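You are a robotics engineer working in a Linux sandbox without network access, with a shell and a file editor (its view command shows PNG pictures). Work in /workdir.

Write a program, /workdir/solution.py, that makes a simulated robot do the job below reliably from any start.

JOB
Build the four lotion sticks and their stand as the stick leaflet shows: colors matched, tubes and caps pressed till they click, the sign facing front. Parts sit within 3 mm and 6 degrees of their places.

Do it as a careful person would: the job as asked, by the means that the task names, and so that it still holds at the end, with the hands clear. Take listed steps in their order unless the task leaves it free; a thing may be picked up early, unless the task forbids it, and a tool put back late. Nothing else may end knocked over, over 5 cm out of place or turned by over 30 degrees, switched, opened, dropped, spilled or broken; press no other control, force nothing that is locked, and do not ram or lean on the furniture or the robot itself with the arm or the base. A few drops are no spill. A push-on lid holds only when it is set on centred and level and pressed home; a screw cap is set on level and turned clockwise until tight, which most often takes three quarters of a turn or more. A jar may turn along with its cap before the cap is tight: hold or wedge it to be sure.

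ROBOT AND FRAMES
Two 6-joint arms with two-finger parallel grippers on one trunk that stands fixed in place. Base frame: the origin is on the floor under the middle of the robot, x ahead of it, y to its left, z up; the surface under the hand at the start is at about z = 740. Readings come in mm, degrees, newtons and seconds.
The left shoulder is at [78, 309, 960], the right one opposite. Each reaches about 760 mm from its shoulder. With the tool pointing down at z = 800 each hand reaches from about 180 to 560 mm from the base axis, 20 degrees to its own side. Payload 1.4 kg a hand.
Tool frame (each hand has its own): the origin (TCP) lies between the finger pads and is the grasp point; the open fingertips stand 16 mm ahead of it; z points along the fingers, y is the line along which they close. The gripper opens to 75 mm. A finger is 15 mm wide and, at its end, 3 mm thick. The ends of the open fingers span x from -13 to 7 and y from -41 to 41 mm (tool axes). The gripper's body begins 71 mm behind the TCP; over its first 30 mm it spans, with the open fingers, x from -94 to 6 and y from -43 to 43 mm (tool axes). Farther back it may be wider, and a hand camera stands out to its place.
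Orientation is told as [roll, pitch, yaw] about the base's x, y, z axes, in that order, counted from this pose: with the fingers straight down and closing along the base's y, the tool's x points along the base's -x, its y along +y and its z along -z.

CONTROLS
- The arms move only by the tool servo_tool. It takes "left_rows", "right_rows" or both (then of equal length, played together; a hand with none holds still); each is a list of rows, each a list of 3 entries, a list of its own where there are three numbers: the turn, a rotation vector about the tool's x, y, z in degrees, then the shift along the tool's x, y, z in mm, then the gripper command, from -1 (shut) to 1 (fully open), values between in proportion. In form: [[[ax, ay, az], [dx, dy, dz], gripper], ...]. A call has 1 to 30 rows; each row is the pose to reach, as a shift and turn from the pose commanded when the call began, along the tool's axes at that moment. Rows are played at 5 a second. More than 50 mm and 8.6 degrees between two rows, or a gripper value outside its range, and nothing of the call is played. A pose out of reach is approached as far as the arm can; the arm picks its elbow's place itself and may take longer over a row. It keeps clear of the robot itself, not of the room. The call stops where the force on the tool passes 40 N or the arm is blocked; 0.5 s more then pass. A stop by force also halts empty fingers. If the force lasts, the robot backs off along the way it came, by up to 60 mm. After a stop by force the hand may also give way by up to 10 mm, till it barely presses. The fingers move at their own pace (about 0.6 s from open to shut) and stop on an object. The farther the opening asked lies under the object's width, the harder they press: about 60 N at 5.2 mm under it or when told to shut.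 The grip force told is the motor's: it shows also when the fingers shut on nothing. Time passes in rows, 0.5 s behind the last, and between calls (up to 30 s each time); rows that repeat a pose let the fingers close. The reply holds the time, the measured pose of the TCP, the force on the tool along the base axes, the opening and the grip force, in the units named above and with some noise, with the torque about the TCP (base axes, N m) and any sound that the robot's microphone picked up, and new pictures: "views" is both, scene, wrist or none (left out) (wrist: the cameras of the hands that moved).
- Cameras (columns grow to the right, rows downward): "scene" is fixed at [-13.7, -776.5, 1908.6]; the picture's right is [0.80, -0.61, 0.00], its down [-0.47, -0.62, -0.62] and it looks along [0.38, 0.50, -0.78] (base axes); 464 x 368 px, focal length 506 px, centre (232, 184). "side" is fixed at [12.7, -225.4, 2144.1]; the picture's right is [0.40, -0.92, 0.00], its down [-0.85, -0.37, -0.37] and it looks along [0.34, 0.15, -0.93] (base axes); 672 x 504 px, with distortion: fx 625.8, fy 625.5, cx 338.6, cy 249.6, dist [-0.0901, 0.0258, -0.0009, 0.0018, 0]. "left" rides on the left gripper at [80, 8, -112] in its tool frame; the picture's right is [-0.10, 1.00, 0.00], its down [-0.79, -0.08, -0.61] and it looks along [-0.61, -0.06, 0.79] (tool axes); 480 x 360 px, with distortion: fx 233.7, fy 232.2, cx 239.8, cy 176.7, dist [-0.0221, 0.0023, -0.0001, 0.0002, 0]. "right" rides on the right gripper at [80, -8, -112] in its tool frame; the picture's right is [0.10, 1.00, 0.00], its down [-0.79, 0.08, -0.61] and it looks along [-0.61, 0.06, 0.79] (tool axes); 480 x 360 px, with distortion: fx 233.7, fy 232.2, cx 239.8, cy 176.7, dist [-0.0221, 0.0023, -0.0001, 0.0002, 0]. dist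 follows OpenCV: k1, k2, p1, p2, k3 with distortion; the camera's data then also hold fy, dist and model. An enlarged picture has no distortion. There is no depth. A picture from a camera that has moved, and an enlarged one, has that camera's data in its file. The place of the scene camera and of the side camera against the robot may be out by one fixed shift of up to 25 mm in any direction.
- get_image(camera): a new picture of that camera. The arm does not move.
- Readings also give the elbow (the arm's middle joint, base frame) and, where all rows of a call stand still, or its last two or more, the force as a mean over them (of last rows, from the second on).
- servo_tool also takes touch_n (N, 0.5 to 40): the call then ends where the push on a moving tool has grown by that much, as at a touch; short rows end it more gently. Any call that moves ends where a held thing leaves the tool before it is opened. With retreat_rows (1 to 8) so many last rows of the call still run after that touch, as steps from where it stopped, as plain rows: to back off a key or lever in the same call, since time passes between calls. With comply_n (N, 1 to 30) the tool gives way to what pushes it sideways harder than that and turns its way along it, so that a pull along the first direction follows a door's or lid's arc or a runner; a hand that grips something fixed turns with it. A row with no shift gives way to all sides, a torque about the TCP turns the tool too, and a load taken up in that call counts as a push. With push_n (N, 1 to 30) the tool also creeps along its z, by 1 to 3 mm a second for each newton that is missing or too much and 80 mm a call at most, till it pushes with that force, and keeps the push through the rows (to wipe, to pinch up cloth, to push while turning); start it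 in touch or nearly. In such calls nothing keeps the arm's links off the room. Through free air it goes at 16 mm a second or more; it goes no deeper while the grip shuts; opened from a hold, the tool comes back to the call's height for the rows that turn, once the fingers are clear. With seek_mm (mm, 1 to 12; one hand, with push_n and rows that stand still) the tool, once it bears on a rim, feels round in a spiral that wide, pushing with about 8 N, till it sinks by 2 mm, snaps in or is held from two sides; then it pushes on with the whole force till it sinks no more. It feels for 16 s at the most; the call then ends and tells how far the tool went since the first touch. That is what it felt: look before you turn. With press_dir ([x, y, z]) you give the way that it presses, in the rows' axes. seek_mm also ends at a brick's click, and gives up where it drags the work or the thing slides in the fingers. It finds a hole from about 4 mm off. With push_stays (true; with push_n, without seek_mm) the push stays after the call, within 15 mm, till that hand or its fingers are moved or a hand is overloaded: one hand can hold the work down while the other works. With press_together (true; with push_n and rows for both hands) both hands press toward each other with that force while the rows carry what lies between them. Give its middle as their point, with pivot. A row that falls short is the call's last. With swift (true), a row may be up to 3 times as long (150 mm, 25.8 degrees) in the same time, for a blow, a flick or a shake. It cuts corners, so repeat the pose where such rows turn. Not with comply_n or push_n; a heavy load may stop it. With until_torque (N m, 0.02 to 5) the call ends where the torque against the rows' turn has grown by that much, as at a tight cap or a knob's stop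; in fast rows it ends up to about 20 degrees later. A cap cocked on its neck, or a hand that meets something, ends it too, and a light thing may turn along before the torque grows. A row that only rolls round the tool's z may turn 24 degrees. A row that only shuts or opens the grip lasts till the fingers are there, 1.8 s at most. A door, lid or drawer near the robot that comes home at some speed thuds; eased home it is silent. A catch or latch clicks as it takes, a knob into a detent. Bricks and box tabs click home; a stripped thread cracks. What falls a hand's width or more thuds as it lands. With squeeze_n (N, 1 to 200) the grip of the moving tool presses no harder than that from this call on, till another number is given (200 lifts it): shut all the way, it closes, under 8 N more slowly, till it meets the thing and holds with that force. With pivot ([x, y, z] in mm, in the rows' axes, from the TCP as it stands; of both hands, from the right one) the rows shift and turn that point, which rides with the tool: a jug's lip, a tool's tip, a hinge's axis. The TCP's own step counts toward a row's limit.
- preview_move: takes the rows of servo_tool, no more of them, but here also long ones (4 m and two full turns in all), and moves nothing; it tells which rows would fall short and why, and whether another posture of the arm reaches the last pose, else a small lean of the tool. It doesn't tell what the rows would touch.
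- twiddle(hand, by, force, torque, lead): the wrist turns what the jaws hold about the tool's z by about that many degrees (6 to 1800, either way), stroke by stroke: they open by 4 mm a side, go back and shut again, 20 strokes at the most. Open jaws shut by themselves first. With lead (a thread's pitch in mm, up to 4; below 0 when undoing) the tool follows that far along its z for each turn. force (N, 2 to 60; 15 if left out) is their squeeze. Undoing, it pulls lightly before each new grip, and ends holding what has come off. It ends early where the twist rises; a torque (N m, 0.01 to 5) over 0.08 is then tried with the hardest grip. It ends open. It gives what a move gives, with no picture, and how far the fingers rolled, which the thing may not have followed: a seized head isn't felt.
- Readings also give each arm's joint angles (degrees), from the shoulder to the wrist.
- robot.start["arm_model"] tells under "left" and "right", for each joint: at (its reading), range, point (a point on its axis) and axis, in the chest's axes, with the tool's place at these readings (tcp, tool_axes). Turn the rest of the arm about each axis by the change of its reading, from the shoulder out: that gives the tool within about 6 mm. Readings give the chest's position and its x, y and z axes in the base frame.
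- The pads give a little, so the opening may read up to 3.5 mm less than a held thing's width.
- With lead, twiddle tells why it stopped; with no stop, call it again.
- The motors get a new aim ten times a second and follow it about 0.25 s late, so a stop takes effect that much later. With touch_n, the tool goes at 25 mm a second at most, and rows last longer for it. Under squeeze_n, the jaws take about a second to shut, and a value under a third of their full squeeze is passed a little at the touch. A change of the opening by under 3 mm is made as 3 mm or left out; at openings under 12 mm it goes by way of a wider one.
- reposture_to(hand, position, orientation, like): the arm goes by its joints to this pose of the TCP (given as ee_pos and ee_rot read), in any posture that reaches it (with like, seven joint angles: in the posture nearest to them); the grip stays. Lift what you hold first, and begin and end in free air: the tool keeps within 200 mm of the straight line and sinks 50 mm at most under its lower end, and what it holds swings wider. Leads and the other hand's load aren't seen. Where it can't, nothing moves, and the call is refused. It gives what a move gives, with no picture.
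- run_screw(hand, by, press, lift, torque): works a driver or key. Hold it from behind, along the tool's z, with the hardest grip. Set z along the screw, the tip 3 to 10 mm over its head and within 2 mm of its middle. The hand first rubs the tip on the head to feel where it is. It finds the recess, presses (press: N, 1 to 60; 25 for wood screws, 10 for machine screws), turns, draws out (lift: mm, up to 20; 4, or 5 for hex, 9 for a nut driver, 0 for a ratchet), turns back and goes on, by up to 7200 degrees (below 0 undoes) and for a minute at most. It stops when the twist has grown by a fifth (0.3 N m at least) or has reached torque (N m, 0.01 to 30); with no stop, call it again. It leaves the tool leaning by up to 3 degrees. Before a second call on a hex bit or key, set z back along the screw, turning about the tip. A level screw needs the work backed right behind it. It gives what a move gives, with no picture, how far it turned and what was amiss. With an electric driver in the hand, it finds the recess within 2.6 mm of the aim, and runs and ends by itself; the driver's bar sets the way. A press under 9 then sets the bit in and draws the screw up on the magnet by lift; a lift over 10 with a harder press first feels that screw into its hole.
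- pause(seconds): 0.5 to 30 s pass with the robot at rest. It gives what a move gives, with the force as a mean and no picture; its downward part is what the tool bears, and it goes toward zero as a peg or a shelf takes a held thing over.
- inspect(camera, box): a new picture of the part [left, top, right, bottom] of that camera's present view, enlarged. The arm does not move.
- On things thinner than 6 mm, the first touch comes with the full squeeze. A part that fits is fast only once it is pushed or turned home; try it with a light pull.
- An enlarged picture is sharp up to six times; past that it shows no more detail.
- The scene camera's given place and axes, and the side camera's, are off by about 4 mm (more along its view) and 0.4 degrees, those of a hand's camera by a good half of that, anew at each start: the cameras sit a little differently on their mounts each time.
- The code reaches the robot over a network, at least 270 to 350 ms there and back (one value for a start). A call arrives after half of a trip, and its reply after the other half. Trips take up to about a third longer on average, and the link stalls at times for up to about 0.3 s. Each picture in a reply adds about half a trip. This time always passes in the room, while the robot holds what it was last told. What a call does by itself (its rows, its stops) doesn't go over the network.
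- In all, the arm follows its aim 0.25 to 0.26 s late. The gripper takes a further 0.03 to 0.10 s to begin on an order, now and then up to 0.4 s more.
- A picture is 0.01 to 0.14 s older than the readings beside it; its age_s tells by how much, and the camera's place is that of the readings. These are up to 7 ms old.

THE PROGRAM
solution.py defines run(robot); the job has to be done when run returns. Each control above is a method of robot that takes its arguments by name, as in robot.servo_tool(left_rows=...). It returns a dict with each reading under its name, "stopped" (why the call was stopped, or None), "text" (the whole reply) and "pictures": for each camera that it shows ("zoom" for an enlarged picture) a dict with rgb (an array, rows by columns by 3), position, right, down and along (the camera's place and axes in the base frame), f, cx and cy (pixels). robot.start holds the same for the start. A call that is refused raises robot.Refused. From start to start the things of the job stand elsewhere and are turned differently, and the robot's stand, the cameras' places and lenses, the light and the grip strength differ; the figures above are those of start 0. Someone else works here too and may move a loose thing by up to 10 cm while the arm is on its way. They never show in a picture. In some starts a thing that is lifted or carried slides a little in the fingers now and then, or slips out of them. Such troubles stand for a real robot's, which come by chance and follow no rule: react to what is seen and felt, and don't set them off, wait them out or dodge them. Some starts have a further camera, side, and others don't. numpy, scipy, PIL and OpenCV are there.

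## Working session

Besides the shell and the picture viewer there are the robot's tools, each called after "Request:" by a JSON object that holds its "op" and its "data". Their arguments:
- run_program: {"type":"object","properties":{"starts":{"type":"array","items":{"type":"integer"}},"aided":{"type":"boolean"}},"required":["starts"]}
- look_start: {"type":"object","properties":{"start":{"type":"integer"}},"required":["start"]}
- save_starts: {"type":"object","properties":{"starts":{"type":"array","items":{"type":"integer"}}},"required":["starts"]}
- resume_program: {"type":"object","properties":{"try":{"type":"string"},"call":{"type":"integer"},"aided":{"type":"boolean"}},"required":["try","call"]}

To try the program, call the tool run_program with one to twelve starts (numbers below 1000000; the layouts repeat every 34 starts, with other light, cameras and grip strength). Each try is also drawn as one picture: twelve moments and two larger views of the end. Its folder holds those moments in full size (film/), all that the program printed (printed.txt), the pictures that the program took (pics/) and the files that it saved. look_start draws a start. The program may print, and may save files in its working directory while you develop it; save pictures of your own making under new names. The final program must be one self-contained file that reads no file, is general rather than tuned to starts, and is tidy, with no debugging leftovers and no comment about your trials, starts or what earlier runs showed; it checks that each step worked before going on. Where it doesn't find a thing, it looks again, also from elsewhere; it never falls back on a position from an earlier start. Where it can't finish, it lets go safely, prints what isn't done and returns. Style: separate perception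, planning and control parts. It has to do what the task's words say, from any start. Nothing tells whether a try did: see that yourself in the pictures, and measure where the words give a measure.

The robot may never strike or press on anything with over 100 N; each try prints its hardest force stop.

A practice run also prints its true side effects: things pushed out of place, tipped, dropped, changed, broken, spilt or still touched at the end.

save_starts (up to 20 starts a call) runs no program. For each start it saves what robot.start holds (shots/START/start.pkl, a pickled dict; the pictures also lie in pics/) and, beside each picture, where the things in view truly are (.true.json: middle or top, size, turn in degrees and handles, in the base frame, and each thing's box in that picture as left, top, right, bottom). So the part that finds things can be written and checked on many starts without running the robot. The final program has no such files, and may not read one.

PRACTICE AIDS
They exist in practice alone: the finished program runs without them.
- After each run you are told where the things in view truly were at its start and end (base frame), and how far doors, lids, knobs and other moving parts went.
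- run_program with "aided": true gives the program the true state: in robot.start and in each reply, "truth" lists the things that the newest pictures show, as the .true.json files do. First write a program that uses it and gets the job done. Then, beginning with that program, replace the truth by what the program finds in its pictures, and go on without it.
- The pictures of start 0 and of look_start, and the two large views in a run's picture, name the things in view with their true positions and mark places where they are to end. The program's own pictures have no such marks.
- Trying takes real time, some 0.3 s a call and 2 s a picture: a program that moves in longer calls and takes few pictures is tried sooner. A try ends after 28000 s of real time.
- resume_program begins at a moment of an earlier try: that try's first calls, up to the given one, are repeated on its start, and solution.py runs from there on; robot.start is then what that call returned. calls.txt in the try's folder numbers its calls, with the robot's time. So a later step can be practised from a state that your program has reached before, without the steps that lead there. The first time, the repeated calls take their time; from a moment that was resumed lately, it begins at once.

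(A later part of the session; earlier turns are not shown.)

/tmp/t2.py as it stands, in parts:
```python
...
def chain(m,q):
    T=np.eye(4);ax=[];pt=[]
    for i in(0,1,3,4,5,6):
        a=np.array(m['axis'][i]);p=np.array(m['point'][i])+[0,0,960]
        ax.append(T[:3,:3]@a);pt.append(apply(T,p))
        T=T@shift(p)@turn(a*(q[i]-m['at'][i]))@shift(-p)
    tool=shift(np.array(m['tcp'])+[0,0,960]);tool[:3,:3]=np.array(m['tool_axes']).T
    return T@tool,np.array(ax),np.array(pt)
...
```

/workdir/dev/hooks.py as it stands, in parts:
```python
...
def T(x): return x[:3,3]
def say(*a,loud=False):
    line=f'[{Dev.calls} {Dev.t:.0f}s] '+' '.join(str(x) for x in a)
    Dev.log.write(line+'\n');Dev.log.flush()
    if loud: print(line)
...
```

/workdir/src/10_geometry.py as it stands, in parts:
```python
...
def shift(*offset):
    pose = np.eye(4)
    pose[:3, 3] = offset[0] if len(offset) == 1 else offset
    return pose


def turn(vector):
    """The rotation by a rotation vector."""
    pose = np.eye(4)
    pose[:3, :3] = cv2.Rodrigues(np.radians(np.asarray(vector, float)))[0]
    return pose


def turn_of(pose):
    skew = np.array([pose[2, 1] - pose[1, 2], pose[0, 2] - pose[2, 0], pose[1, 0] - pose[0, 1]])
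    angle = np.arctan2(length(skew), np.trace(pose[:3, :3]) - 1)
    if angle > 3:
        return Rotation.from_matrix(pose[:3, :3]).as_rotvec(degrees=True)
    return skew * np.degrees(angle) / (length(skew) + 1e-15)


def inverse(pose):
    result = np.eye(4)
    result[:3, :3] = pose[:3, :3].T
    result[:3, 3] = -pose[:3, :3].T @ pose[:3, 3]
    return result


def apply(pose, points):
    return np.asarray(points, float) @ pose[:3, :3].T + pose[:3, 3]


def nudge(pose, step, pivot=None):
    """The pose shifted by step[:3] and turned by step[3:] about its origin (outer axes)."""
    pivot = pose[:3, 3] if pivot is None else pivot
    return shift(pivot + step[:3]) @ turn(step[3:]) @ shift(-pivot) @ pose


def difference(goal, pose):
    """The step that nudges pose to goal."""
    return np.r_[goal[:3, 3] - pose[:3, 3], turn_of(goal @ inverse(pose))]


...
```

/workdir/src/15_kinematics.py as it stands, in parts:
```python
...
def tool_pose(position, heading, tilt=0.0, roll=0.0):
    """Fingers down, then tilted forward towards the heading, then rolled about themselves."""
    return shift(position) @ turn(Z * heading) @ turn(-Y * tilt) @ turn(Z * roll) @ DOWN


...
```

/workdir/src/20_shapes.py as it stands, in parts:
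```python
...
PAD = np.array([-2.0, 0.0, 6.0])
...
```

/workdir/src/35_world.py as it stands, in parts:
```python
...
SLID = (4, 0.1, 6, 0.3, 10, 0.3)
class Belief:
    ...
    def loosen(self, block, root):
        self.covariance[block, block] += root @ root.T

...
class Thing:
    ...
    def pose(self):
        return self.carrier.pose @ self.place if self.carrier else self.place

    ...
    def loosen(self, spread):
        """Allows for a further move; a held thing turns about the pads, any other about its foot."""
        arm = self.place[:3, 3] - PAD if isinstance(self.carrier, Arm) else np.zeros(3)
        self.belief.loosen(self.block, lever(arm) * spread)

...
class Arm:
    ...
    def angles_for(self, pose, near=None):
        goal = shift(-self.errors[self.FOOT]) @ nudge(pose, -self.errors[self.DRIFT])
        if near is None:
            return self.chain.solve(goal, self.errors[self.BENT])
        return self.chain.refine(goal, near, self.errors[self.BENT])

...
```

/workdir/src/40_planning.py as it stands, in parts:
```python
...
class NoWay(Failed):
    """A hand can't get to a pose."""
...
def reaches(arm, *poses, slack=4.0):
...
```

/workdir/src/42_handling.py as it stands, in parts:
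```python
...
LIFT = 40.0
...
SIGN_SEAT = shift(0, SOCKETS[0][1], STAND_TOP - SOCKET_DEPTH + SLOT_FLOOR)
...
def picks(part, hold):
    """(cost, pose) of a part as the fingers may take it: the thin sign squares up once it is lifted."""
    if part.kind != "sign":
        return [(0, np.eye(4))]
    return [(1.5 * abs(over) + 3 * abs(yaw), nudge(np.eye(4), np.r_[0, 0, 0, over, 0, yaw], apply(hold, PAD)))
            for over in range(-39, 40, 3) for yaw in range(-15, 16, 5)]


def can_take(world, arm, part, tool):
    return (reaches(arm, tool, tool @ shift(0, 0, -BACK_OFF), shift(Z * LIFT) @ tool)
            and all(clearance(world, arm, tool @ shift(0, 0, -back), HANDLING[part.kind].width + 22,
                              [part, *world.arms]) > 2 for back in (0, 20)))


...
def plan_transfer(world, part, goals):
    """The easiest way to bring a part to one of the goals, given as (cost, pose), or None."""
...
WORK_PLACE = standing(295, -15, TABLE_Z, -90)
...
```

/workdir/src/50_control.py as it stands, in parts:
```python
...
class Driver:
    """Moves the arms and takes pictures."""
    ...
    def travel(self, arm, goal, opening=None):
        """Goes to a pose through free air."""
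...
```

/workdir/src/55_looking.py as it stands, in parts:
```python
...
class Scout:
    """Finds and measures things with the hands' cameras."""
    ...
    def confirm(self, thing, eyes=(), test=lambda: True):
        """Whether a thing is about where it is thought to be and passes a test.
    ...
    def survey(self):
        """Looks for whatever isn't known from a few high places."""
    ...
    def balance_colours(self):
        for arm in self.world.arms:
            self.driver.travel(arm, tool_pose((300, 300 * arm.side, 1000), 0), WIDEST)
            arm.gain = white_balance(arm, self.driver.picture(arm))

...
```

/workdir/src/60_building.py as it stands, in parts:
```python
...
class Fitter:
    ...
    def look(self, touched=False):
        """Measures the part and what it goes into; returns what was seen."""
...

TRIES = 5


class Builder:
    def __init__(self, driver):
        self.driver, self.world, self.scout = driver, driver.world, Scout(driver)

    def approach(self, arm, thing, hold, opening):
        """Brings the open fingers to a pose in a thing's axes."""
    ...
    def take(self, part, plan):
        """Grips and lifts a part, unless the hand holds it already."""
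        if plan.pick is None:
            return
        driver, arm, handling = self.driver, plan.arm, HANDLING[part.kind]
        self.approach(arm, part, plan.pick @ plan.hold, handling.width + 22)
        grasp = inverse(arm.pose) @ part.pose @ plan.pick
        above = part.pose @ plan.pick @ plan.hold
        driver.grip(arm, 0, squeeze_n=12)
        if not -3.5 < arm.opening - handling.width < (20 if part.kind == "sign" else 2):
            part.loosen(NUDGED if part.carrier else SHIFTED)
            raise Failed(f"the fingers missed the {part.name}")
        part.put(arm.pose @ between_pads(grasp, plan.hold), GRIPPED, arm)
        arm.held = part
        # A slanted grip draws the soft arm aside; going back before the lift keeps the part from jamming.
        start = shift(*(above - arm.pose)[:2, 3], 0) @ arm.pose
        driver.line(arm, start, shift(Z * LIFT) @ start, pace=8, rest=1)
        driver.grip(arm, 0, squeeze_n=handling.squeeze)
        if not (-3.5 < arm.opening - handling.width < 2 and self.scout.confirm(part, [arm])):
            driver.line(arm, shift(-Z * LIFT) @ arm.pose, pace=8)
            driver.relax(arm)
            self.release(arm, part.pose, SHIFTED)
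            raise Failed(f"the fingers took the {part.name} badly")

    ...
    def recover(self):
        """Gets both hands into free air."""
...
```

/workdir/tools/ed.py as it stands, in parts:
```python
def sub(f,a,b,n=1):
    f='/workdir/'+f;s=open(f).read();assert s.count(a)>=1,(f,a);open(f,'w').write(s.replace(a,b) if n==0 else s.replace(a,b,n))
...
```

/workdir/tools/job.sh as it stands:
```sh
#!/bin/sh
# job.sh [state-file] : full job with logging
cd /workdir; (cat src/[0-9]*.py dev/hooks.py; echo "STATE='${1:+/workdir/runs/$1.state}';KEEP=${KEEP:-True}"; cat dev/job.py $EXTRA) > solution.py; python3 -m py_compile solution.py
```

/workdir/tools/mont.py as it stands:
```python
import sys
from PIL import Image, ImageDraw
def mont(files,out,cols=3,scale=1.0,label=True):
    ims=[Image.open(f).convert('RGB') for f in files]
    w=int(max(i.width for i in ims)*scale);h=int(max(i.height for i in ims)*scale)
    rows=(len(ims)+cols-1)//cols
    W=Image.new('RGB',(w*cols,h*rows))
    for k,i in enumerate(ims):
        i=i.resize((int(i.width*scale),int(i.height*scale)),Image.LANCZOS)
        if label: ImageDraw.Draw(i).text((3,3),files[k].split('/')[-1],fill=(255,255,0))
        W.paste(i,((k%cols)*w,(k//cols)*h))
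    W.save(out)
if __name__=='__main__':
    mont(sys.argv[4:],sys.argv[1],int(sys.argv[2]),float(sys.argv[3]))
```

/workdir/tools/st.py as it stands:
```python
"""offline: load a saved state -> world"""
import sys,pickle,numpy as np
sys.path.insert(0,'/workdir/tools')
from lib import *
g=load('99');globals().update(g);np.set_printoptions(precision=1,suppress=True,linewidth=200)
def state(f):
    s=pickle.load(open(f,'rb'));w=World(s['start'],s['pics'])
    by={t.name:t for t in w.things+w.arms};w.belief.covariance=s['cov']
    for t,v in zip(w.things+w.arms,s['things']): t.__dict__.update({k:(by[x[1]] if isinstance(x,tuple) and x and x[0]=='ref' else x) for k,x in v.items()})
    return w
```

```bash
cd /workdir && tail -32 runs/027_start0/dev.txt | cut -c1-260; echo; tail -40 runs/027_start8/dev.txt | cut -c1-260
```

```text
[48 48s]     orange refill [ 567.7 -482.3  745. ] yaw 0.0 lean 0.0
[48 48s]     blue refill [ 578.8 -349.8  745. ] yaw -0.0 lean 0.0
[48 48s]     purple cap [ 503.3 -343.3  745. ] yaw -0.0 lean 0.0
[48 48s]     green cap [ 492.4 -475.7  745. ] yaw -0.0 lean 0.0
[48 48s]     orange cap [ 497.9 -409.5  745. ] yaw -0.0 lean 0.0
[48 48s]     blue cap [ 486.9 -542.1  745. ] yaw 0.0 lean 0.0
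[48 48s]     first post [666.4 299.6 745. ] yaw -90.4 lean 0.1
[48 48s]     second post [663.8 199.7 745. ] yaw -93.1 lean 0.1
[48 48s]     sign [ 665.9 -456.5  745. ] yaw -94.7 lean 0.2
[48 48s]     left [-0.4  1.  -0.3 -0.2  1.4  1.1 -0.7 -7.3  2.1 -0.  -0.1  0.3 -0.  -0.1  0.1  0.1 -0.1 -0.1 -0.  -0.  -0. ]
[48 48s]     right [ -0.5   0.6  -1.   -2.9   0.8   3.1 -11.4  -2.    3.1  -0.   -0.2   0.5  -0.1  -0.1  -0.1   0.1   0.   -0.1   0.    0.    0. ]
[48 48s] SAVED survey after call 48
[48 48s] pick [30.  0.  0.]
[48 48s] ===== sign right tilt 16 headings 85 90
[50 52s]   R n=14 [ 356.3 -113.4 -163.7] err [-1.3 -1.  -1.8] at [ 638.9 -471.2  836.7] F [ 1.9 -0.2 -0.2] w 25.6 0.1 
[51 52s]   fit74 Sig:0.84 gRef:0.18 oRef:0.25 bRef:0.31 (4) seen 0.72 [ 0.   9.7  1.6  0.3 -0.3 -0.1] [-0.8 -0.3  0.4 -0.   0.2 -0.2]
[51 52s]   fit75 Sig:0.89 (1) seen 0.75 [ 1.4  2.5 -0.7  0.2 -0.1  0. ] [-0.5 -0.1  0.1 -0.   0.  -0.1]
[52 54s]   R n=3 [ 11.9   3.4 -16.4] err [ 0.4 -1.   1.8] at [ 651.8 -466.1  821.6] F [-8.6  2.7  0.2] w 25.6 0.1 
[53 54s]   fit76 Sig:0.86 Sta:0.00 gRef:0.78 oRef:0.83 (5) seen 0.70 [-0.1 -4.3  0.   0.  -0.2 -0.2] [ 0.  -0.6  0.  -0.1  0.  -0. ]
[53 54s]   fit77 Sig:0.86 gRef:0.78 oRef:0.83 bRef:0.63 (4) seen 0.70 [-0.1 -4.3  0.   0.  -0.2 -0.2] [ 0.  -0.6  0.  -0.1  0.  -0. ]
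[54 56s]   R n=2 [  6.7   7.7 -15.9] err [-1.2  0.9  0.7] at [ 658.3 -460.8  807.1] F [-8.4  2.1  1.3] w 25.6 0.1 
[55 58s]   R n=1 [ 4.3  0.5 -5.7] err [ 2.3 -0.6  1.5] at [ 664.7 -460.9  803. ] F [-7.9  1.5  0.6] w 25.6 0.1 
[56 58s]   R n=1 [-2.3  0.5 -1.5] err [-2.5  0.5 -4.3] at [ 660.  -459.8  797. ] F [ 8.2 -3.2 -1.5] w 25.6 0.0 
[57 60s]   R n=1 [ 2.6 -0.5  4.3] err [0.  0.7 0.6] at [ 662.6 -459.6  802.1] F [ 1.4 -0.7 -0.7] w 25.6 0.1 
[58 61s]   R n=2 [0. 0. 0.] squeeze_n=12 err [-4.9  0.5  2. ] at [ 657.7 -459.   803.8] F [-11.1   3.9   2.6] w 11.8 8.0 
[59 62s]   R n=1 [ 5.  -1.3  0. ] err [-3.9  1.2  1.1] at [ 658.6 -459.1  804.8] F [-13.1   2.9   8. ] w 12.0 9.7 
[60 63s]   R n=1 [ 0. -0.  5.] err [-0.8 -0.8 -3.4] at [ 657.8 -459.9  806.4] F [ 4.9 -1.3  4.5] w 11.8 7.5 
[61 64s]   R n=1 [ 0. -0.  5.] err [ 0.2  0.5 -3.9] at [ 658.  -459.4  807.5] F [-1.6  0.1  0.8] w 11.6 7.8 
[62 66s]   R n=1 [ 0. -0.  5.] err [-3.1  0.7 -3.8] at [ 655.  -458.6  808.6] F [ 4.3 -2.4 -2.3] w 8.9 12.5 
[63 67s]   R n=1 [ 0. -0.  5.] err [-0.8  0.  -2. ] at [ 654.2 -458.6  811.5] F [-3.6  1.3 -4.9] w 8.7 10.5 
[65 73s]   R n=14 [-379.4  102.6  164.2] err [2.7 0.9 2.3] at [ 292.1 -348.8 1002.6] F [2.8 0.3 0.6] w 0.2 0.1 
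[65 73s] END

[48 52s]     orange cap [ 491.9 -406.   745. ] yaw -0.0 lean 0.0
[48 52s]     blue cap [ 496.4 -539.2  745. ] yaw 0.0 lean 0.0
[48 52s]     first post [616.9 187.6 745. ] yaw -90.0 lean 0.1
[48 52s]     second post [609.3 287.1 745. ] yaw -86.6 lean 0.1
[48 52s]     sign [ 664.2 -433.3  745. ] yaw -88.0 lean 0.2
[48 52s]     left [-0.4  1.  -0.  -0.8 -0.1 -1.3 -3.3 -0.6  2.5 -0.1  0.2  0.1 -0.1 -0.   0.1 -0.1  0.1  0.   0.  -0.   0. ]
[48 52s]     right [-0.2  0.7 -0.2  0.5 -0.1  0.7 -2.5 -1.4  6.6  0.  -0.1  0.4 -0.  -0.1 -0.   0.  -0.  -0.2  0.   0.   0. ]
[48 52s] SAVED survey after call 48
[48 52s] pick [27.  0.  0.]
[48 52s] ===== sign right tilt 16 headings 92 90
[50 57s]   R n=15 [ 356.2  -99.2 -155. ] err [-1.4 -1.9  1. ] at [ 641.1 -451.9  840.7] F [-9.9  3.7 -1.1] w 26.6 0.1 
[51 57s]   fit72 Sig:0.86 gRef:0.22 oRef:0.11 bRef:0.27 (4) seen 0.65 [ 4.3 12.   5.9  0.2 -0.6 -0.1] [-1.9 -1.2  0.2 -0.1  0.2 -0.3]
[51 57s]   fit73 Sig:0.86 (1) seen 0.68 [ 7.   0.8  2.5 -0.2 -0.2 -0. ] [-1.9 -0.4  0.  -0.  -0.  -0.1]
[52 59s]   R n=3 [  3.9   5.8 -23. ] err [-1.  -0.4  0. ] at [ 649.4 -444.1  820.5] F [-5.1  1.6  0.2] w 26.6 0.0 
[53 59s]   fit74 Sig:0.83 gRef:0.79 oRef:0.75 bRef:0.68 (4) seen 0.81 [ 0.4 -3.  -0.5  0.   0.1 -0.1] [ 0.9  0.1 -0.  -0.   0.   0.1]
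[54 61s]   R n=2 [  8.1   7.2 -13.6] err [0.8 1.  0.1] at [ 658.9 -437.9  806.8] F [-8.4  0.7  0.1] w 26.6 0.1 
[55 62s]   R n=1 [ 1.9  0.7 -5.2] err [-0.6 -0.1 -2.8] at [ 660.2 -437.3  798.8] F [ 5.2 -2.8  0.4] w 26.6 0.1 
[56 63s]   R n=1 [0.6 0.1 2.8] err [ 2.3 -1.2  3.4] at [ 663.1 -438.4  805. ] F [-6.7  0.5  0.5] w 26.6 0.0 
[57 64s]   R n=1 [-2.3  1.2 -3.4] err [-1.2 -0.4 -0.7] at [ 659.6 -437.5  800.9] F [ 5.6 -1.6 -0.5] w 26.6 0.0 
[58 66s]   R n=1 [1.2 0.4 0.7] err [-2.1  0.9 -3.1] at [ 658.7 -436.2  798.6] F [ 2.5 -1.6 -1.2] w 26.6 0.0 
[59 66s]   R n=1 [ 2.1 -0.9  3.1] err [-0.5 -0.6  0.2] at [ 660.3 -437.7  801.8] F [ 6.8 -1.8 -1.6] w 26.6 0.1 
[60 69s]   R n=2 [0. 0. 0.] squeeze_n=12 err [-2.8  0.7  4.4] at [ 657.4 -437.   806.3] F [ 3.  -1.6  5.9] w 10.6 12.9 
[61 70s]   R n=1 [ 3.4 -0.2  0. ] err [-3.4  0.4 -1.2] at [ 657.2 -436.7  805.2] F [-11.9   1.6   6.8] w 10.3 10.1 
[62 71s]   R n=1 [ 0. -0.  5.] err [-0.7 -0.1 -3.7] at [ 656.5 -436.8  806.5] F [-7.   0.8  3.7] w 9.9 8.9 
[63 72s]   R n=1 [ 0. -0.  5.] err [-1.8 -0.3 -4.1] at [ 654.7 -437.1  807.4] F [ 4.9 -1.2  2.7] w 8.4 27.9 
[64 74s]   R n=1 [ 0. -0.  5.] err [-0.4 -0.2 -3.2] at [ 654.3 -437.3  809.2] F [ 3.6 -0.2 -2.5] w 8.0 26.9 
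[65 74s]   R n=1 [ 0. -0.  5.] err [-0.7  0.4 -1. ] at [ 653.5 -436.8  813.2] F [-8.4  2.3 -3.3] w 7.6 24.2 
[66 77s]   R n=3 [ 0.1 -0.  20. ] err [ 7.7 -2.4  9.5] at [ 661.2 -439.2  842.6] F [-7.2  2.1  0.1] w 3.8 10.1 
[66 77s] w0 10.6 [ 3.4 -0.2  0. ] | [-0.2  0.3 -1.1] 10.3 | [-0.7 -0.1  1.3] 9.9 | [-1.8 -0.3  0.9] 8.4 | [-0.4 -0.2  1.8] 8.0 | [-0.8  0.4  4. ] 7.6 | [ 7.6 -2.3 29.4] 3.8
[67 78s]   R n=2 [0. 0. 0.] squeeze_n=40 err [ 1.4 -0.3  1.4] at [ 662.6 -439.5  844. ] F [-6.1  3.   0.9] w 3.0 52.3 
[68 78s]   fit75 Sig:0.93 Sta:0.74 oRef:0.80 gRef:0.80 (6) seen 0.44 [-1.2  0.4  0.1  0.1  0.3 -0.2] [-2.2  0.8 -1.5  0.4  0.8 -0. ]
[68 78s] held [11.7  0.4 57. ] [-0.4  0.3  0. ] 3.0
[68 78s] held [ 0.6  0.  52.9]
[70 84s]   R n=19 [-332.1  381.5  133.1] err [-4.2 -1.  -2.8] at [326.8 -59.7 976.2] F [2.7 2.5 1.1] w 3.0 52.3 
[72 88s]   R n=14 [ -36.7 -293.    22.5] err [-2.7 -0.7 -0.3] at [ 287.4 -350.6  999.7] F [ 2.1 -1.6  0.8] w 3.0 52.3 
[74 93s]   L n=17 [ -25.9 -562.3   91.3] err [-3.7  2.1  4.2] at [ 264.5 -214.7 1091. ] F [-2.8  5.4 -3.1] w 74.9 0.0 
[75 93s]   fit76 Sig:0.96 bCap:0.88 (2) seen 0.95 [-0.9 -1.3  1.8  0.6  0.1 -0.2] [-1.  -0.5 -3.2 -1.2  0.7  0.5]
[76 93s]   fit77 Sig:0.86 Sta:0.85 pCap:0.04 oCap:0.79 (8) seen 0.38 [-0.2 -0.5  1.1  0.5 -0.1 -0.2] [-0.1  1.1 -0.2  0.6 -0.4 -0.2]
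[76 93s]   fit78 Sig:0.86 Sta:0.85 oCap:0.79 gCap:0.80 (6) seen 0.38 [-0.2 -0.5  1.1  0.5 -0.1 -0.2] [-0.1  1.1 -0.2  0.6 -0.4 -0.2]
[76 93s] True pad on sign [ 0.3  0.  56.3] [ 0.1 -0.1  0. ]
```

```bash
cd /workdir && cp -r src bak/src_027 && cat tools/ed.py && python3 - <<'E'
import sys;sys.path.insert(0,'tools')
from ed import *
sub('src/42_handling.py','''def can_take(world, arm, part, tool):''','''def drawn_in(arm, sign, hold, leeway):
    """How far to draw the sign, tray and all, and the tool's pose there.

    Slanted fingers would jam it in its racks, and far out the arm can't hold them upright.
    """
    inward = sign.pose[:3, 1] * np.sign(sign.pose[:3, 1] @ (arm.chain.foot - sign.middle))
    options = [(cost + 0.3 * way, way, shift(way * inward) @ sign.pose @ pick @ hold)
               for way in np.linspace(0, leeway, 9) for cost, pick in picks(sign, hold)]
    for _, way, tool in sorted(options, key=lambda option: option[0]):
        if reaches(arm, tool, shift(Z * LIFT) @ tool, slack=2):
            return way, tool
    raise NoWay("the sign is out of reach")


def can_take(world, arm, part, tool):''')
sub('src/42_handling.py','''    return [(1.5 * abs(over) + 3 * abs(yaw), nudge(''','''    return [(1.5 * max(abs(over), 6) + 3 * abs(yaw), nudge(''')
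sub('src/60_building.py','''        above = part.pose @ plan.pick @ plan.hold
''','''        way, start = drawn_in(arm, part, plan.hold, self.leeway) if part.kind == "sign" else (0, None)
''')
sub('src/60_building.py','''        # A slanted grip draws the soft arm aside; going back before the lift keeps the part from jamming.
        start = shift(*(above - arm.pose)[:2, 3], 0) @ arm.pose
        driver.line(arm, start, shift(Z * LIFT) @ start, pace=8, rest=1)
''','''        if way:
            self.leeway -= way
            driver.line(arm, start, pace=5, rest=1)
        driver.line(arm, shift(Z * LIFT) @ arm.pose, pace=8, rest=1)
''')
sub('src/60_building.py','''        self.driver, self.world, self.scout = driver, driver.world, Scout(driver)
''','''        self.driver, self.world, self.scout = driver, driver.world, Scout(driver)
        self.leeway = TRAY_LEEWAY
''')
sub('src/60_building.py','''TRIES = 5
''','''TRIES = 5
TRAY_LEEWAY = 40.0
''')
E
cat > dev/e12.py <<'E'
_line=Driver.line
def line(s,arm,*goals,**k):
    if arm.held and k.get('pace')==8 and goals[0][2,3]>arm.pose[2,3]+30:
        inc=[np.r_[0,0,z,0,0,0] for z in (5,5,5,5,20)];o=[f'w0 {arm.opening}']
        for d in inc:
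            p=T(arm.pose);_line(s,arm,nudge(arm.pose,d),pace=8);o+=['|',T(arm.pose)-p,arm.opening]
        say(*o,loud=True);return True
    p=arm.pose;w=arm.opening;r=_line(s,arm,*goals,**k)
    if arm.held: say('draw',difference(goals[0],p),difference(arm.pose,p),w,arm.opening,loud=True)
    return r
Driver.line=line
def build(s):
    w=s.world;s.scout.balance_colours();s.scout.survey();sign=w.parts['sign'][0];arm=w.arms[1]
    for k in range(3):
        plan=plan_transfer(w,sign,[(0,WORK_PLACE@SIGN_SEAT)]);say('pick',turn_of(plan.pick),loud=True)
        try: s.take(sign,plan);break
        except NoWay as e: say(e,loud=True);s.recover()
    say('held',apply(inverse(sign.place),PAD),loud=True)
    s.driver.travel(arm,shift(0,-40,70)@plan.end@inverse(sign.place));sign.loosen(SLID)
    ok=s.scout.confirm(sign);s.scout.look(arm,[sign]);say(ok,'pad on sign',apply(inverse(sign.place),PAD),turn_of(plan.hold@sign.place),loud=True)
    raise SystemExit
Builder.build=build
_r2=run
def run(robot):
    try:_r2(robot)
    except SystemExit: pass
E
EXTRA=dev/e12.py tools/job.sh
```

```text
def sub(f,a,b,n=1):
    f='/workdir/'+f;s=open(f).read();assert s.count(a)>=1,(f,a);open(f,'w').write(s.replace(a,b) if n==0 else s.replace(a,b,n))
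def cut(f,a,b,new):
    f='/workdir/'+f;s=open(f).read();i=s.index(a);j=s.index(b,i+1) if b else len(s);open(f,'w').write(s[:i]+new+s[j:])
```

Request:
{"op": "run_program", "data": {"starts": [0,42,8,11]}}

```text
start 0: the program ran to its end; ended at 90 s after 75 calls; force stops 0; side effects: stick sign is still touched; picture: runs/028_start0/film.png
truly, at the start (base frame, mm): counter stand middle [567.0, -139.0, 755.0], turned -89.0 degrees; purple twist dial middle [489.0, 224.0, 772.0], turned -92.0 degrees; purple balm refill middle [556.0, -540.0, 774.0], turned -95.0 degrees; green twist dial middle [492.0, 356.0, 772.0], turned -92.0 degrees; green balm refill middle [567.0, -408.0, 774.0], turned -95.0 degrees; orange twist dial middle [487.0, 158.0, 772.0], turned -92.0 degrees; orange balm refill middle [562.0, -474.0, 774.0], turned -95.0 degrees; blue twist dial middle [491.0, 290.0, 772.0], turned -92.0 degrees; blue balm refill middle [573.0, -343.0, 774.0], turned -95.0 degrees; slotted post middle [661.0, 303.0, 820.0], turned -92.0 degrees; slotted post middle [658.0, 203.0, 820.0], turned -92.0 degrees; wooden sign middle [659.0, -449.0, 775.0], turned -95.0 degrees; purple tube middle [566.0, 288.0, 771.0], turned -92.0 degrees; purple cap middle [498.0, -336.0, 760.0], turned -95.0 degrees; green tube middle [562.0, 156.0, 771.0], turned -92.0 degrees; green cap middle [487.0, -468.0, 760.0], turned -95.0 degrees
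truly, at the end (base frame, mm): counter stand middle [567.0, -139.0, 755.0], turned -89.0 degrees; purple twist dial middle [489.0, 224.0, 772.0], turned -92.0 degrees; purple balm refill middle [547.0, -540.0, 774.0], turned -94.0 degrees; green twist dial middle [492.0, 356.0, 772.0], turned -92.0 degrees; green balm refill middle [557.0, -408.0, 774.0], turned -91.0 degrees; orange twist dial middle [487.0, 158.0, 772.0], turned -92.0 degrees; orange balm refill middle [552.0, -474.0, 774.0], turned -91.0 degrees; blue twist dial middle [491.0, 290.0, 772.0], turned -92.0 degrees; blue balm refill middle [562.0, -342.0, 774.0], turned -95.0 degrees; slotted post middle [661.0, 303.0, 820.0], turned -92.0 degrees; slotted post middle [658.0, 203.0, 820.0], turned -92.0 degrees; wooden sign middle [275.0, -348.0, 964.0], turned -180.0 degrees; purple tube middle [566.0, 288.0, 771.0], turned -92.0 degrees; purple cap middle [487.0, -336.0, 760.0], turned -94.0 degrees; green tube middle [562.0, 156.0, 771.0], turned -92.0 degrees; green cap middle [477.0, -468.0, 760.0], turned -94.0 degrees
[48 48s] pick [30.  0.  0.]
[60 66s] draw [-27.    1.7  -2.8   0.4   8.6   0.5] [-14.1   0.    3.5  -0.    4.9   0.9] 13.1 7.4
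[65 73s] w0 7.4 | [-3.3  0.8  1.6] 7.0 | [-4.1  1.4  0.6] 6.7 | [-1.   0.6  3.6] 6.3 | [-2.   1.2  5.3] 6.1 | [-0.6 -0.7 18.7] 3.6
[67 74s] held [-0.4 -0.  54.2]
[75 89s] True pad on sign [-1.6  0.  62.1] [ 0.1 -0.2 -0. ]

start 42: the program ran to its end; ended at 97 s after 77 calls; force stops 0; side effects: stick sign is still touched; picture: runs/028_start42/film.png
truly, at the start (base frame, mm): counter stand middle [512.0, -122.0, 755.0], turned -112.0 degrees; purple twist dial middle [448.0, 189.0, 772.0], turned -86.0 degrees; purple balm refill middle [568.0, -536.0, 774.0], turned -89.0 degrees; green twist dial middle [440.0, 321.0, 772.0], turned -86.0 degrees; green balm refill middle [564.0, -404.0, 774.0], turned -89.0 degrees; orange twist dial middle [453.0, 123.0, 772.0], turned -86.0 degrees; orange balm refill middle [566.0, -470.0, 774.0], turned -89.0 degrees; blue twist dial middle [444.0, 255.0, 772.0], turned -86.0 degrees; blue balm refill middle [562.0, -338.0, 774.0], turned -89.0 degrees; slotted post middle [613.0, 283.0, 820.0], turned -86.0 degrees; slotted post middle [619.0, 183.0, 820.0], turned -86.0 degrees; wooden sign middle [660.0, -434.0, 775.0], turned -89.0 degrees; purple tube middle [519.0, 260.0, 771.0], turned -86.0 degrees; purple cap middle [487.0, -340.0, 760.0], turned -89.0 degrees; green tube middle [528.0, 128.0, 771.0], turned -86.0 degrees; green cap middle [491.0, -472.0, 760.0], turned -89.0 degrees
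truly, at the end (base frame, mm): counter stand middle [512.0, -122.0, 755.0], turned -112.0 degrees; purple twist dial middle [448.0, 189.0, 772.0], turned -86.0 degrees; purple balm refill middle [556.0, -537.0, 774.0], turned -89.0 degrees; green twist dial middle [440.0, 321.0, 772.0], turned -86.0 degrees; green balm refill middle [550.0, -405.0, 774.0], turned -90.0 degrees; orange twist dial middle [453.0, 123.0, 772.0], turned -86.0 degrees; orange balm refill middle [553.0, -470.0, 774.0], turned -87.0 degrees; blue twist dial middle [444.0, 255.0, 772.0], turned -86.0 degrees; blue balm refill middle [548.0, -339.0, 774.0], turned -88.0 degrees; slotted post middle [613.0, 283.0, 820.0], turned -86.0 degrees; slotted post middle [619.0, 183.0, 820.0], turned -86.0 degrees; wooden sign middle [284.0, -348.0, 971.0], turned -179.0 degrees; purple tube middle [519.0, 260.0, 771.0], turned -86.0 degrees; purple cap middle [474.0, -341.0, 760.0], turned -88.0 degrees; green tube middle [528.0, 128.0, 771.0], turned -86.0 degrees; green cap middle [478.0, -474.0, 760.0], turned -88.0 degrees
[53 56s] pick [27.  0.  0.]
[62 72s] draw [-25.8  -1.3  -0.1  -0.4   8.2   0.9] [-18.5  -2.2   0.7  -0.4   6.2   0.9] 11.4 6.6
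[67 80s] w0 6.6 | [-1.1  0.6  4.1] 6.1 | [-0.9  0.   1.8] 6.1 | [-1.2  0.3  4.6] 5.8 | [-0.7 -0.2  2.4] 5.5 | [-0.5 -0.2 21.6] 3.7
[69 81s] held [-0.5 -0.  52.8]
[77 96s] True pad on sign [-1.8 -0.  52. ] [ 0.3 -2.7  0.1]

start 8: the program ran to its end; ended at 96 s after 76 calls; force stops 0; side effects: stick sign is still touched; picture: runs/028_start8/film.png
truly, at the start (base frame, mm): counter stand middle [512.0, -122.0, 755.0], turned -112.0 degrees; purple twist dial middle [448.0, 189.0, 772.0], turned -86.0 degrees; purple balm refill middle [568.0, -536.0, 774.0], turned -89.0 degrees; green twist dial middle [440.0, 321.0, 772.0], turned -86.0 degrees; green balm refill middle [564.0, -404.0, 774.0], turned -89.0 degrees; orange twist dial middle [453.0, 123.0, 772.0], turned -86.0 degrees; orange balm refill middle [566.0, -470.0, 774.0], turned -89.0 degrees; blue twist dial middle [444.0, 255.0, 772.0], turned -86.0 degrees; blue balm refill middle [562.0, -338.0, 774.0], turned -89.0 degrees; slotted post middle [613.0, 283.0, 820.0], turned -86.0 degrees; slotted post middle [619.0, 183.0, 820.0], turned -86.0 degrees; wooden sign middle [660.0, -434.0, 775.0], turned -89.0 degrees; purple tube middle [519.0, 260.0, 771.0], turned -86.0 degrees; purple cap middle [487.0, -340.0, 760.0], turned -89.0 degrees; green tube middle [528.0, 128.0, 771.0], turned -86.0 degrees; green cap middle [491.0, -472.0, 760.0], turned -89.0 degrees
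truly, at the end (base frame, mm): counter stand middle [512.0, -122.0, 755.0], turned -112.0 degrees; purple twist dial middle [448.0, 189.0, 772.0], turned -86.0 degrees; purple balm refill middle [555.0, -537.0, 774.0], turned -90.0 degrees; green twist dial middle [440.0, 321.0, 772.0], turned -86.0 degrees; green balm refill middle [551.0, -405.0, 774.0], turned -89.0 degrees; orange twist dial middle [453.0, 123.0, 772.0], turned -86.0 degrees; orange balm refill middle [553.0, -471.0, 774.0], turned -88.0 degrees; blue twist dial middle [444.0, 255.0, 772.0], turned -86.0 degrees; blue balm refill middle [549.0, -339.0, 774.0], turned -90.0 degrees; slotted post middle [613.0, 283.0, 820.0], turned -86.0 degrees; slotted post middle [619.0, 183.0, 820.0], turned -86.0 degrees; wooden sign middle [288.0, -349.0, 965.0], turned -180.0 degrees; purple tube middle [519.0, 260.0, 771.0], turned -86.0 degrees; purple cap middle [475.0, -341.0, 760.0], turned -89.0 degrees; green tube middle [528.0, 128.0, 771.0], turned -86.0 degrees; green cap middle [479.0, -473.0, 760.0], turned -88.0 degrees
[48 52s] pick [27.  0.  0.]
[61 71s] draw [-25.    0.2  -4.7  -0.3   9.4   0.2] [-11.7  -0.6  -0.4  -0.3   6.2  -0.1] 12.9 7.2
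[66 78s] w0 7.2 | [-6.3  0.7  1. ] 6.8 | [-4.   0.9  1.8] 6.5 | [-0.9 -0.4  4.2] 6.1 | [-0.5  0.2  2.1] 5.3 | [-0.5 -0.8 25. ] 3.8
[68 79s] held [ 0.5  0.  54.9]
[76 94s] False pad on sign [ 0.3  0.  55.9] [-0.  -1.3 -0.1]

start 11: the program ran to its end; ended at 94 s after 76 calls; force stops 0; side effects: stick sign is still touched; picture: runs/028_start11/film.png
truly, at the start (base frame, mm): counter stand middle [479.0, -50.0, 755.0], turned -89.0 degrees; purple twist dial middle [474.0, 218.0, 772.0], turned -81.0 degrees; purple balm refill middle [553.0, -527.0, 774.0], turned -95.0 degrees; green twist dial middle [453.0, 348.0, 772.0], turned -81.0 degrees; green balm refill middle [564.0, -395.0, 774.0], turned -95.0 degrees; orange twist dial middle [484.0, 152.0, 772.0], turned -81.0 degrees; orange balm refill middle [558.0, -461.0, 774.0], turned -95.0 degrees; blue twist dial middle [463.0, 283.0, 772.0], turned -81.0 degrees; blue balm refill middle [570.0, -330.0, 774.0], turned -95.0 degrees; slotted post middle [629.0, 326.0, 820.0], turned -81.0 degrees; slotted post middle [644.0, 227.0, 820.0], turned -81.0 degrees; wooden sign middle [656.0, -437.0, 775.0], turned -95.0 degrees; purple tube middle [538.0, 294.0, 771.0], turned -81.0 degrees; purple cap middle [495.0, -323.0, 760.0], turned -95.0 degrees; green tube middle [558.0, 164.0, 771.0], turned -81.0 degrees; green cap middle [484.0, -455.0, 760.0], turned -95.0 degrees
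truly, at the end (base frame, mm): counter stand middle [479.0, -50.0, 755.0], turned -89.0 degrees; purple twist dial middle [474.0, 218.0, 772.0], turned -81.0 degrees; purple balm refill middle [551.0, -527.0, 774.0], turned -95.0 degrees; green twist dial middle [453.0, 348.0, 772.0], turned -81.0 degrees; green balm refill middle [562.0, -395.0, 774.0], turned -95.0 degrees; orange twist dial middle [484.0, 152.0, 772.0], turned -81.0 degrees; orange balm refill middle [557.0, -461.0, 774.0], turned -95.0 degrees; blue twist dial middle [463.0, 283.0, 772.0], turned -81.0 degrees; blue balm refill middle [568.0, -329.0, 774.0], turned -95.0 degrees; slotted post middle [629.0, 326.0, 820.0], turned -81.0 degrees; slotted post middle [644.0, 227.0, 820.0], turned -81.0 degrees; wooden sign middle [288.0, -349.0, 968.0], turned -180.0 degrees; purple tube middle [538.0, 294.0, 771.0], turned -81.0 degrees; purple cap middle [494.0, -323.0, 760.0], turned -95.0 degrees; green tube middle [558.0, 164.0, 771.0], turned -81.0 degrees; green cap middle [482.0, -455.0, 760.0], turned -95.0 degrees
[48 52s] pick [24.  0.  0.]
[61 70s] draw [-12.3   0.2   1.8   0.2   4.1   0.7] [-3.  -1.3  5.5 -0.   1.4  0.3] 7.0 6.2
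[66 76s] w0 6.2 | [-0.4  0.6  3. ] 6.2 | [-1.1  0.2  2.4] 6.0 | [-0.8  0.5  4. ] 5.7 | [-1.2  0.4  4.8] 5.5 | [ 2.3  0.3 23.9] 3.6
[68 78s] held [ 0.  -0.  54.5]
[76 92s] True pad on sign [-1.5 -0.  53.4] [ 0.8 -2.1  0.1]
```

```bash
cd /workdir && cat > /tmp/a5.py <<'E'
import sys;sys.path.insert(0,'/workdir/tools')
from st import *
for f in ('028_start0','028_start8','028_start11'):
  w=state(f'/workdir/runs/{f}/survey.state');arm=w.arms[1];sign=w.parts['sign'][0]
  inward = sign.pose[:3, 1] * np.sign(sign.pose[:3, 1] @ (arm.chain.foot - sign.middle))
  print(f,sign.pose[:3,3],arm.chain.foot)
  for tilt,ahead in ((16,0),(8,0),(4,0),(8,20),(16,20),(16,35)):
    hold=turn(Z*180)@tool_pose((ahead,0,52),0,tilt)@shift(-PAD);o=[]
    for way in range(0,81,10):
        for over in range(0,45):
            tool=shift(way*inward)@sign.pose@nudge(np.eye(4),np.r_[0,0,0,over,0,0],apply(hold,PAD))@hold
            if reaches(arm,tool,shift(Z*40)@tool,slack=2): break
        o.append(over)
    print(tilt,ahead,o,arm.angles_for(tool),arm.angles_for(shift(Z*40)@tool))
E
python3 /tmp/a5.py; tail -25 runs/028_start8/dev.txt | cut -c1-220
```

```text
028_start0 [ 667.7 -455.3  745. ] [  60.  -300.1  918.9]
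16 0 [28, 26, 24, 21, 19, 17, 15, 13, 10] [ -16.2   69.5   36.6   70.9   71.4 -105.7] [ -16.2   71.6   23.3   82.1   71.4 -105.7]
8 0 [27, 24, 22, 20, 18, 15, 13, 11, 9] [ -13.5   67.8   40.    67.9   79.8 -102.6] [ -13.5   68.2   30.    77.5   79.8 -102.6]
4 0 [26, 24, 21, 19, 17, 15, 12, 10, 8] [ -12.1   68.6   38.5   68.7   84.1 -101.2] [ -12.1   69.6   27.6   78.7   84.1 -101.2]
8 20 [26, 24, 21, 19, 17, 15, 12, 10, 8] [ -11.3   68.2   39.    69.2   80.2 -100.4] [ -11.3   69.1   28.2   79.1   80.2 -100.4]
16 20 [27, 25, 23, 20, 18, 16, 14, 12, 9] [ -14.    69.2   37.    71.1   71.8 -103.5] [ -14.    71.    24.2   82.    71.8 -103.5]
16 35 [26, 24, 22, 20, 18, 15, 13, 11, 9] [ -12.4   67.6   40.2   69.    72.  -101.8] [ -12.4   68.    30.2   78.5   72.  -101.8]
028_start8 [ 659.1 -435.1  745. ] [  60.1 -300.   919. ]
16 0 [25, 23, 21, 18, 16, 14, 12, 10, 7] [ -15.6   69.3   36.3   71.5   72.7 -109.3] [ -15.6   70.8   24.2   82.1   72.7 -109.3]
8 0 [23, 20, 18, 16, 14, 11, 9, 7, 5] [ -12.8   68.    38.9   69.1   81.1 -105.9] [ -12.8   68.4   29.    78.6   81.1 -105.9]
4 0 [22, 19, 17, 15, 13, 10, 8, 6, 4] [ -11.4   67.9   39.4   68.5   85.2 -104.4] [ -11.4   68.2   29.8   77.8   85.2 -104.4]
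8 20 [21, 19, 17, 15, 12, 10, 8, 6, 4] [ -10.6   67.5   39.9   69.3   81.4 -103.6] [ -10.6   67.7   30.4   78.5   81.4 -103.6]
16 20 [23, 21, 19, 17, 15, 12, 10, 8, 6] [ -13.4   68.    38.9   70.6   73.1 -107. ] [ -13.4   68.5   28.8   80.1   73.1 -107. ]
16 35 [22, 20, 18, 16, 14, 11, 9, 7, 5] [ -11.7   67.8   39.1   71.    73.4 -105.2] [ -11.7   68.3   29.    80.5   73.4 -105.2]
028_start11 [ 654.3 -441.4  745. ] [  60.  -299.9  919.2]
16 0 [23, 20, 18, 16, 14, 12, 9, 7, 5] [-15.1  67.5  38.5  71.7  75.4 -97.9] [-15.1  68.5  27.3  81.8  75.4 -97.9]
8 0 [21, 19, 17, 15, 12, 10, 8, 6, 3] [-12.3  68.7  36.1  72.8  83.8 -94.8] [-12.3  71.   22.5  84.2  83.8 -94.8]
4 0 [21, 19, 16, 14, 12, 10, 7, 5, 3] [-11.   67.5  38.9  70.6  87.8 -93.4] [-11.   68.3  28.3  80.5  87.8 -93.4]
8 20 [21, 18, 16, 14, 12, 10, 7, 5, 3] [-10.1  67.2  39.   71.1  83.8 -92.6] [-10.1  68.   28.3  81.   83.8 -92.6]
16 20 [22, 20, 17, 15, 13, 11, 9, 6, 4] [-12.9  67.6  38.2  72.1  75.7 -95.6] [-12.9  68.7  26.9  82.4  75.7 -95.6]
16 35 [21, 19, 17, 15, 12, 10, 8, 6, 3] [-11.2  68.5  36.3  73.7  75.8 -93.9] [-11.2  70.7  22.8  85.   75.8 -93.9]
[57 64s]   R n=1 [-0.4  1.  -0.8] err [ 0.8  0.  -0.1] at [ 656.9 -439.   801.4] F [-5.6  2.1  1.9] w 26.6 0.0 
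[58 66s]   R n=1 [-0.8 -0.   0.1] err [-2.   1.2 -3.7] at [ 654.1 -437.8  797.9] F [ 8.2 -3.7 -1.5] w 26.6 0.0 
[59 67s]   R n=1 [ 2.  -1.2  3.7] err [ 1.4 -0.5  3.4] at [ 657.5 -439.5  804.9] F [-5.2  0.8  0.3] w 26.6 0.0 
[60 69s]   R n=2 [0. 0. 0.] squeeze_n=12 err [-0.7 -0.4  1.5] at [ 656.8 -439.8  806.4] F [ 4.9 -1.6  4.5] w 12.9 7.7 
[61 71s]   R n=6 [-24.3  -0.1  -5.3] err [13.4 -0.9  4.4] at [ 645.1 -440.5  806. ] F [-6.5  2.1  1.2] w 7.2 15.0 
[61 71s] draw [-25.    0.2  -4.7  -0.3   9.4   0.2] [-11.7  -0.6  -0.4  -0.3   6.2  -0.1] 12.9 7.2
[62 72s]   R n=1 [ 0. -0.  5.] err [-6.2  0.6 -4.1] at [ 638.8 -439.8  807. ] F [-6.3  2.7 -0.4] w 6.8 11.7 
[63 73s]   R n=1 [ 0. -0.  5.] err [-3.9  0.8 -3.3] at [ 634.8 -439.   808.8] F [-5.7  2.  -2.8] w 6.5 9.7 
[64 74s]   R n=1 [ 0. -0.  5.] err [-0.9 -0.4 -0.8] at [ 633.8 -439.3  813. ] F [ 2.8 -0.3 -3.6] w 6.1 7.7 
[65 76s]   R n=1 [ 0. -0.  5.] err [-0.5  0.2 -2.9] at [ 633.3 -439.1  815.2] F [ 8.6 -1.6 -3.2] w 5.3 13.2 
[66 78s]   R n=3 [ 0.2 -0.1 20. ] err [-0.3 -0.9  5. ] at [ 632.8 -440.   840.1] F [-3.7  1.3  1.2] w 3.8 9.8 
[66 78s] w0 7.2 | [-6.3  0.7  1. ] 6.8 | [-4.   0.9  1.8] 6.5 | [-0.9 -0.4  4.2] 6.1 | [-0.5  0.2  2.1] 5.3 | [-0.5 -0.8 25. ] 3.8
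[67 79s]   R n=2 [0. 0. 0.] squeeze_n=40 err [-2.4  0.9 -4.7] at [ 630.4 -439.1  835.5] F [ 5.  -0.2 -0.1] w 3.0 52.3 
[68 79s]   fit75 Sig:0.88 Sta:0.75 gRef:0.08 oRef:0.04 (7) seen 0.38 [ 4.5 -2.9 -1.9  0.6  0.   0. ] [ 3.5 -1.1 -2.4 -0.1  0.1 -0.4]
[68 79s]   fit76 Sig:0.88 Sta:0.74 (2) seen 0.38 [ 1.7  0.4 -0.3  0.1  0.1 -0.2] [ 0.9  0.3 -1.8 -0.5  0.2 -0.7]
[68 79s] held [13.2  0.1 58.7] [-0.1 -0.6 -0.2] 3.0
[68 79s] held [ 0.5  0.  54.9]
[70 85s]   R n=19 [-305.   379.3  143.7] err [-0.3 -0.6  0.3] at [328.9 -59.8 981.5] F [1.3 1.4 0.4] w 3.0 52.3 
[72 89s]   R n=14 [ -38.2 -292.5   16.9] err [-0.  -0.4 -1.2] at [ 289.9 -350.4  998.8] F [ 1.6 -1.6  0.1] w 3.0 52.3 
[74 94s]   L n=17 [ -25.9 -563.    88.2] err [-1.8  1.3  4.8] at [ 267.7 -215.2 1088.7] F [-2.9  5.6 -3.3] w 74.9 0.0 
[75 94s]   fit77 Sig:0.26 bCap:0.88 (2) seen 0.94 [-0.5  0.5 -0.1  0.3 -0.1  0.2] [10.6  0.5  2.3  0.  -3.   0. ]
[75 94s]   fit78 Sig:0.22 bCap:0.88 (2) seen 0.94 [-0.2  1.4 -0.1  0.2 -0.1  0.2] [12.4 -0.1  3.4  0.  -5.3 -0.1]
[76 94s]   fit79 Sig:0.87 Sta:0.85 pCap:0.33 oCap:0.48 (8) seen 0.39 [ 2.8  0.  -2.  -0.5 -0.7  1. ] [ 2.8  0.2 -3.  -0.5  0.1  1.1]
[76 94s]   fit80 Sig:0.87 Sta:0.85 gCap:0.80 gRef:0.52 (5) seen 0.39 [ 2.8 -0.1 -2.  -0.5 -0.7  1. ] [ 2.6  0.2 -3.1 -0.5  0.1  1.1]
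[76 94s] False pad on sign [ 0.3  0.  55.9] [-0.  -1.3 -0.1]
```

```bash
cd /workdir && python3 tools/mont.py /tmp/m.png 2 1.3 runs/028_start8/fit/0077.jpg runs/028_start8/fit/0076.jpg runs/028_start0/fit/0077.jpg runs/028_start0/fit/0076.jpg; ls runs/028_start0/fit | tail -4
```

```text
0082.jpg
0082.pkl
0083.jpg
0083.pkl
```

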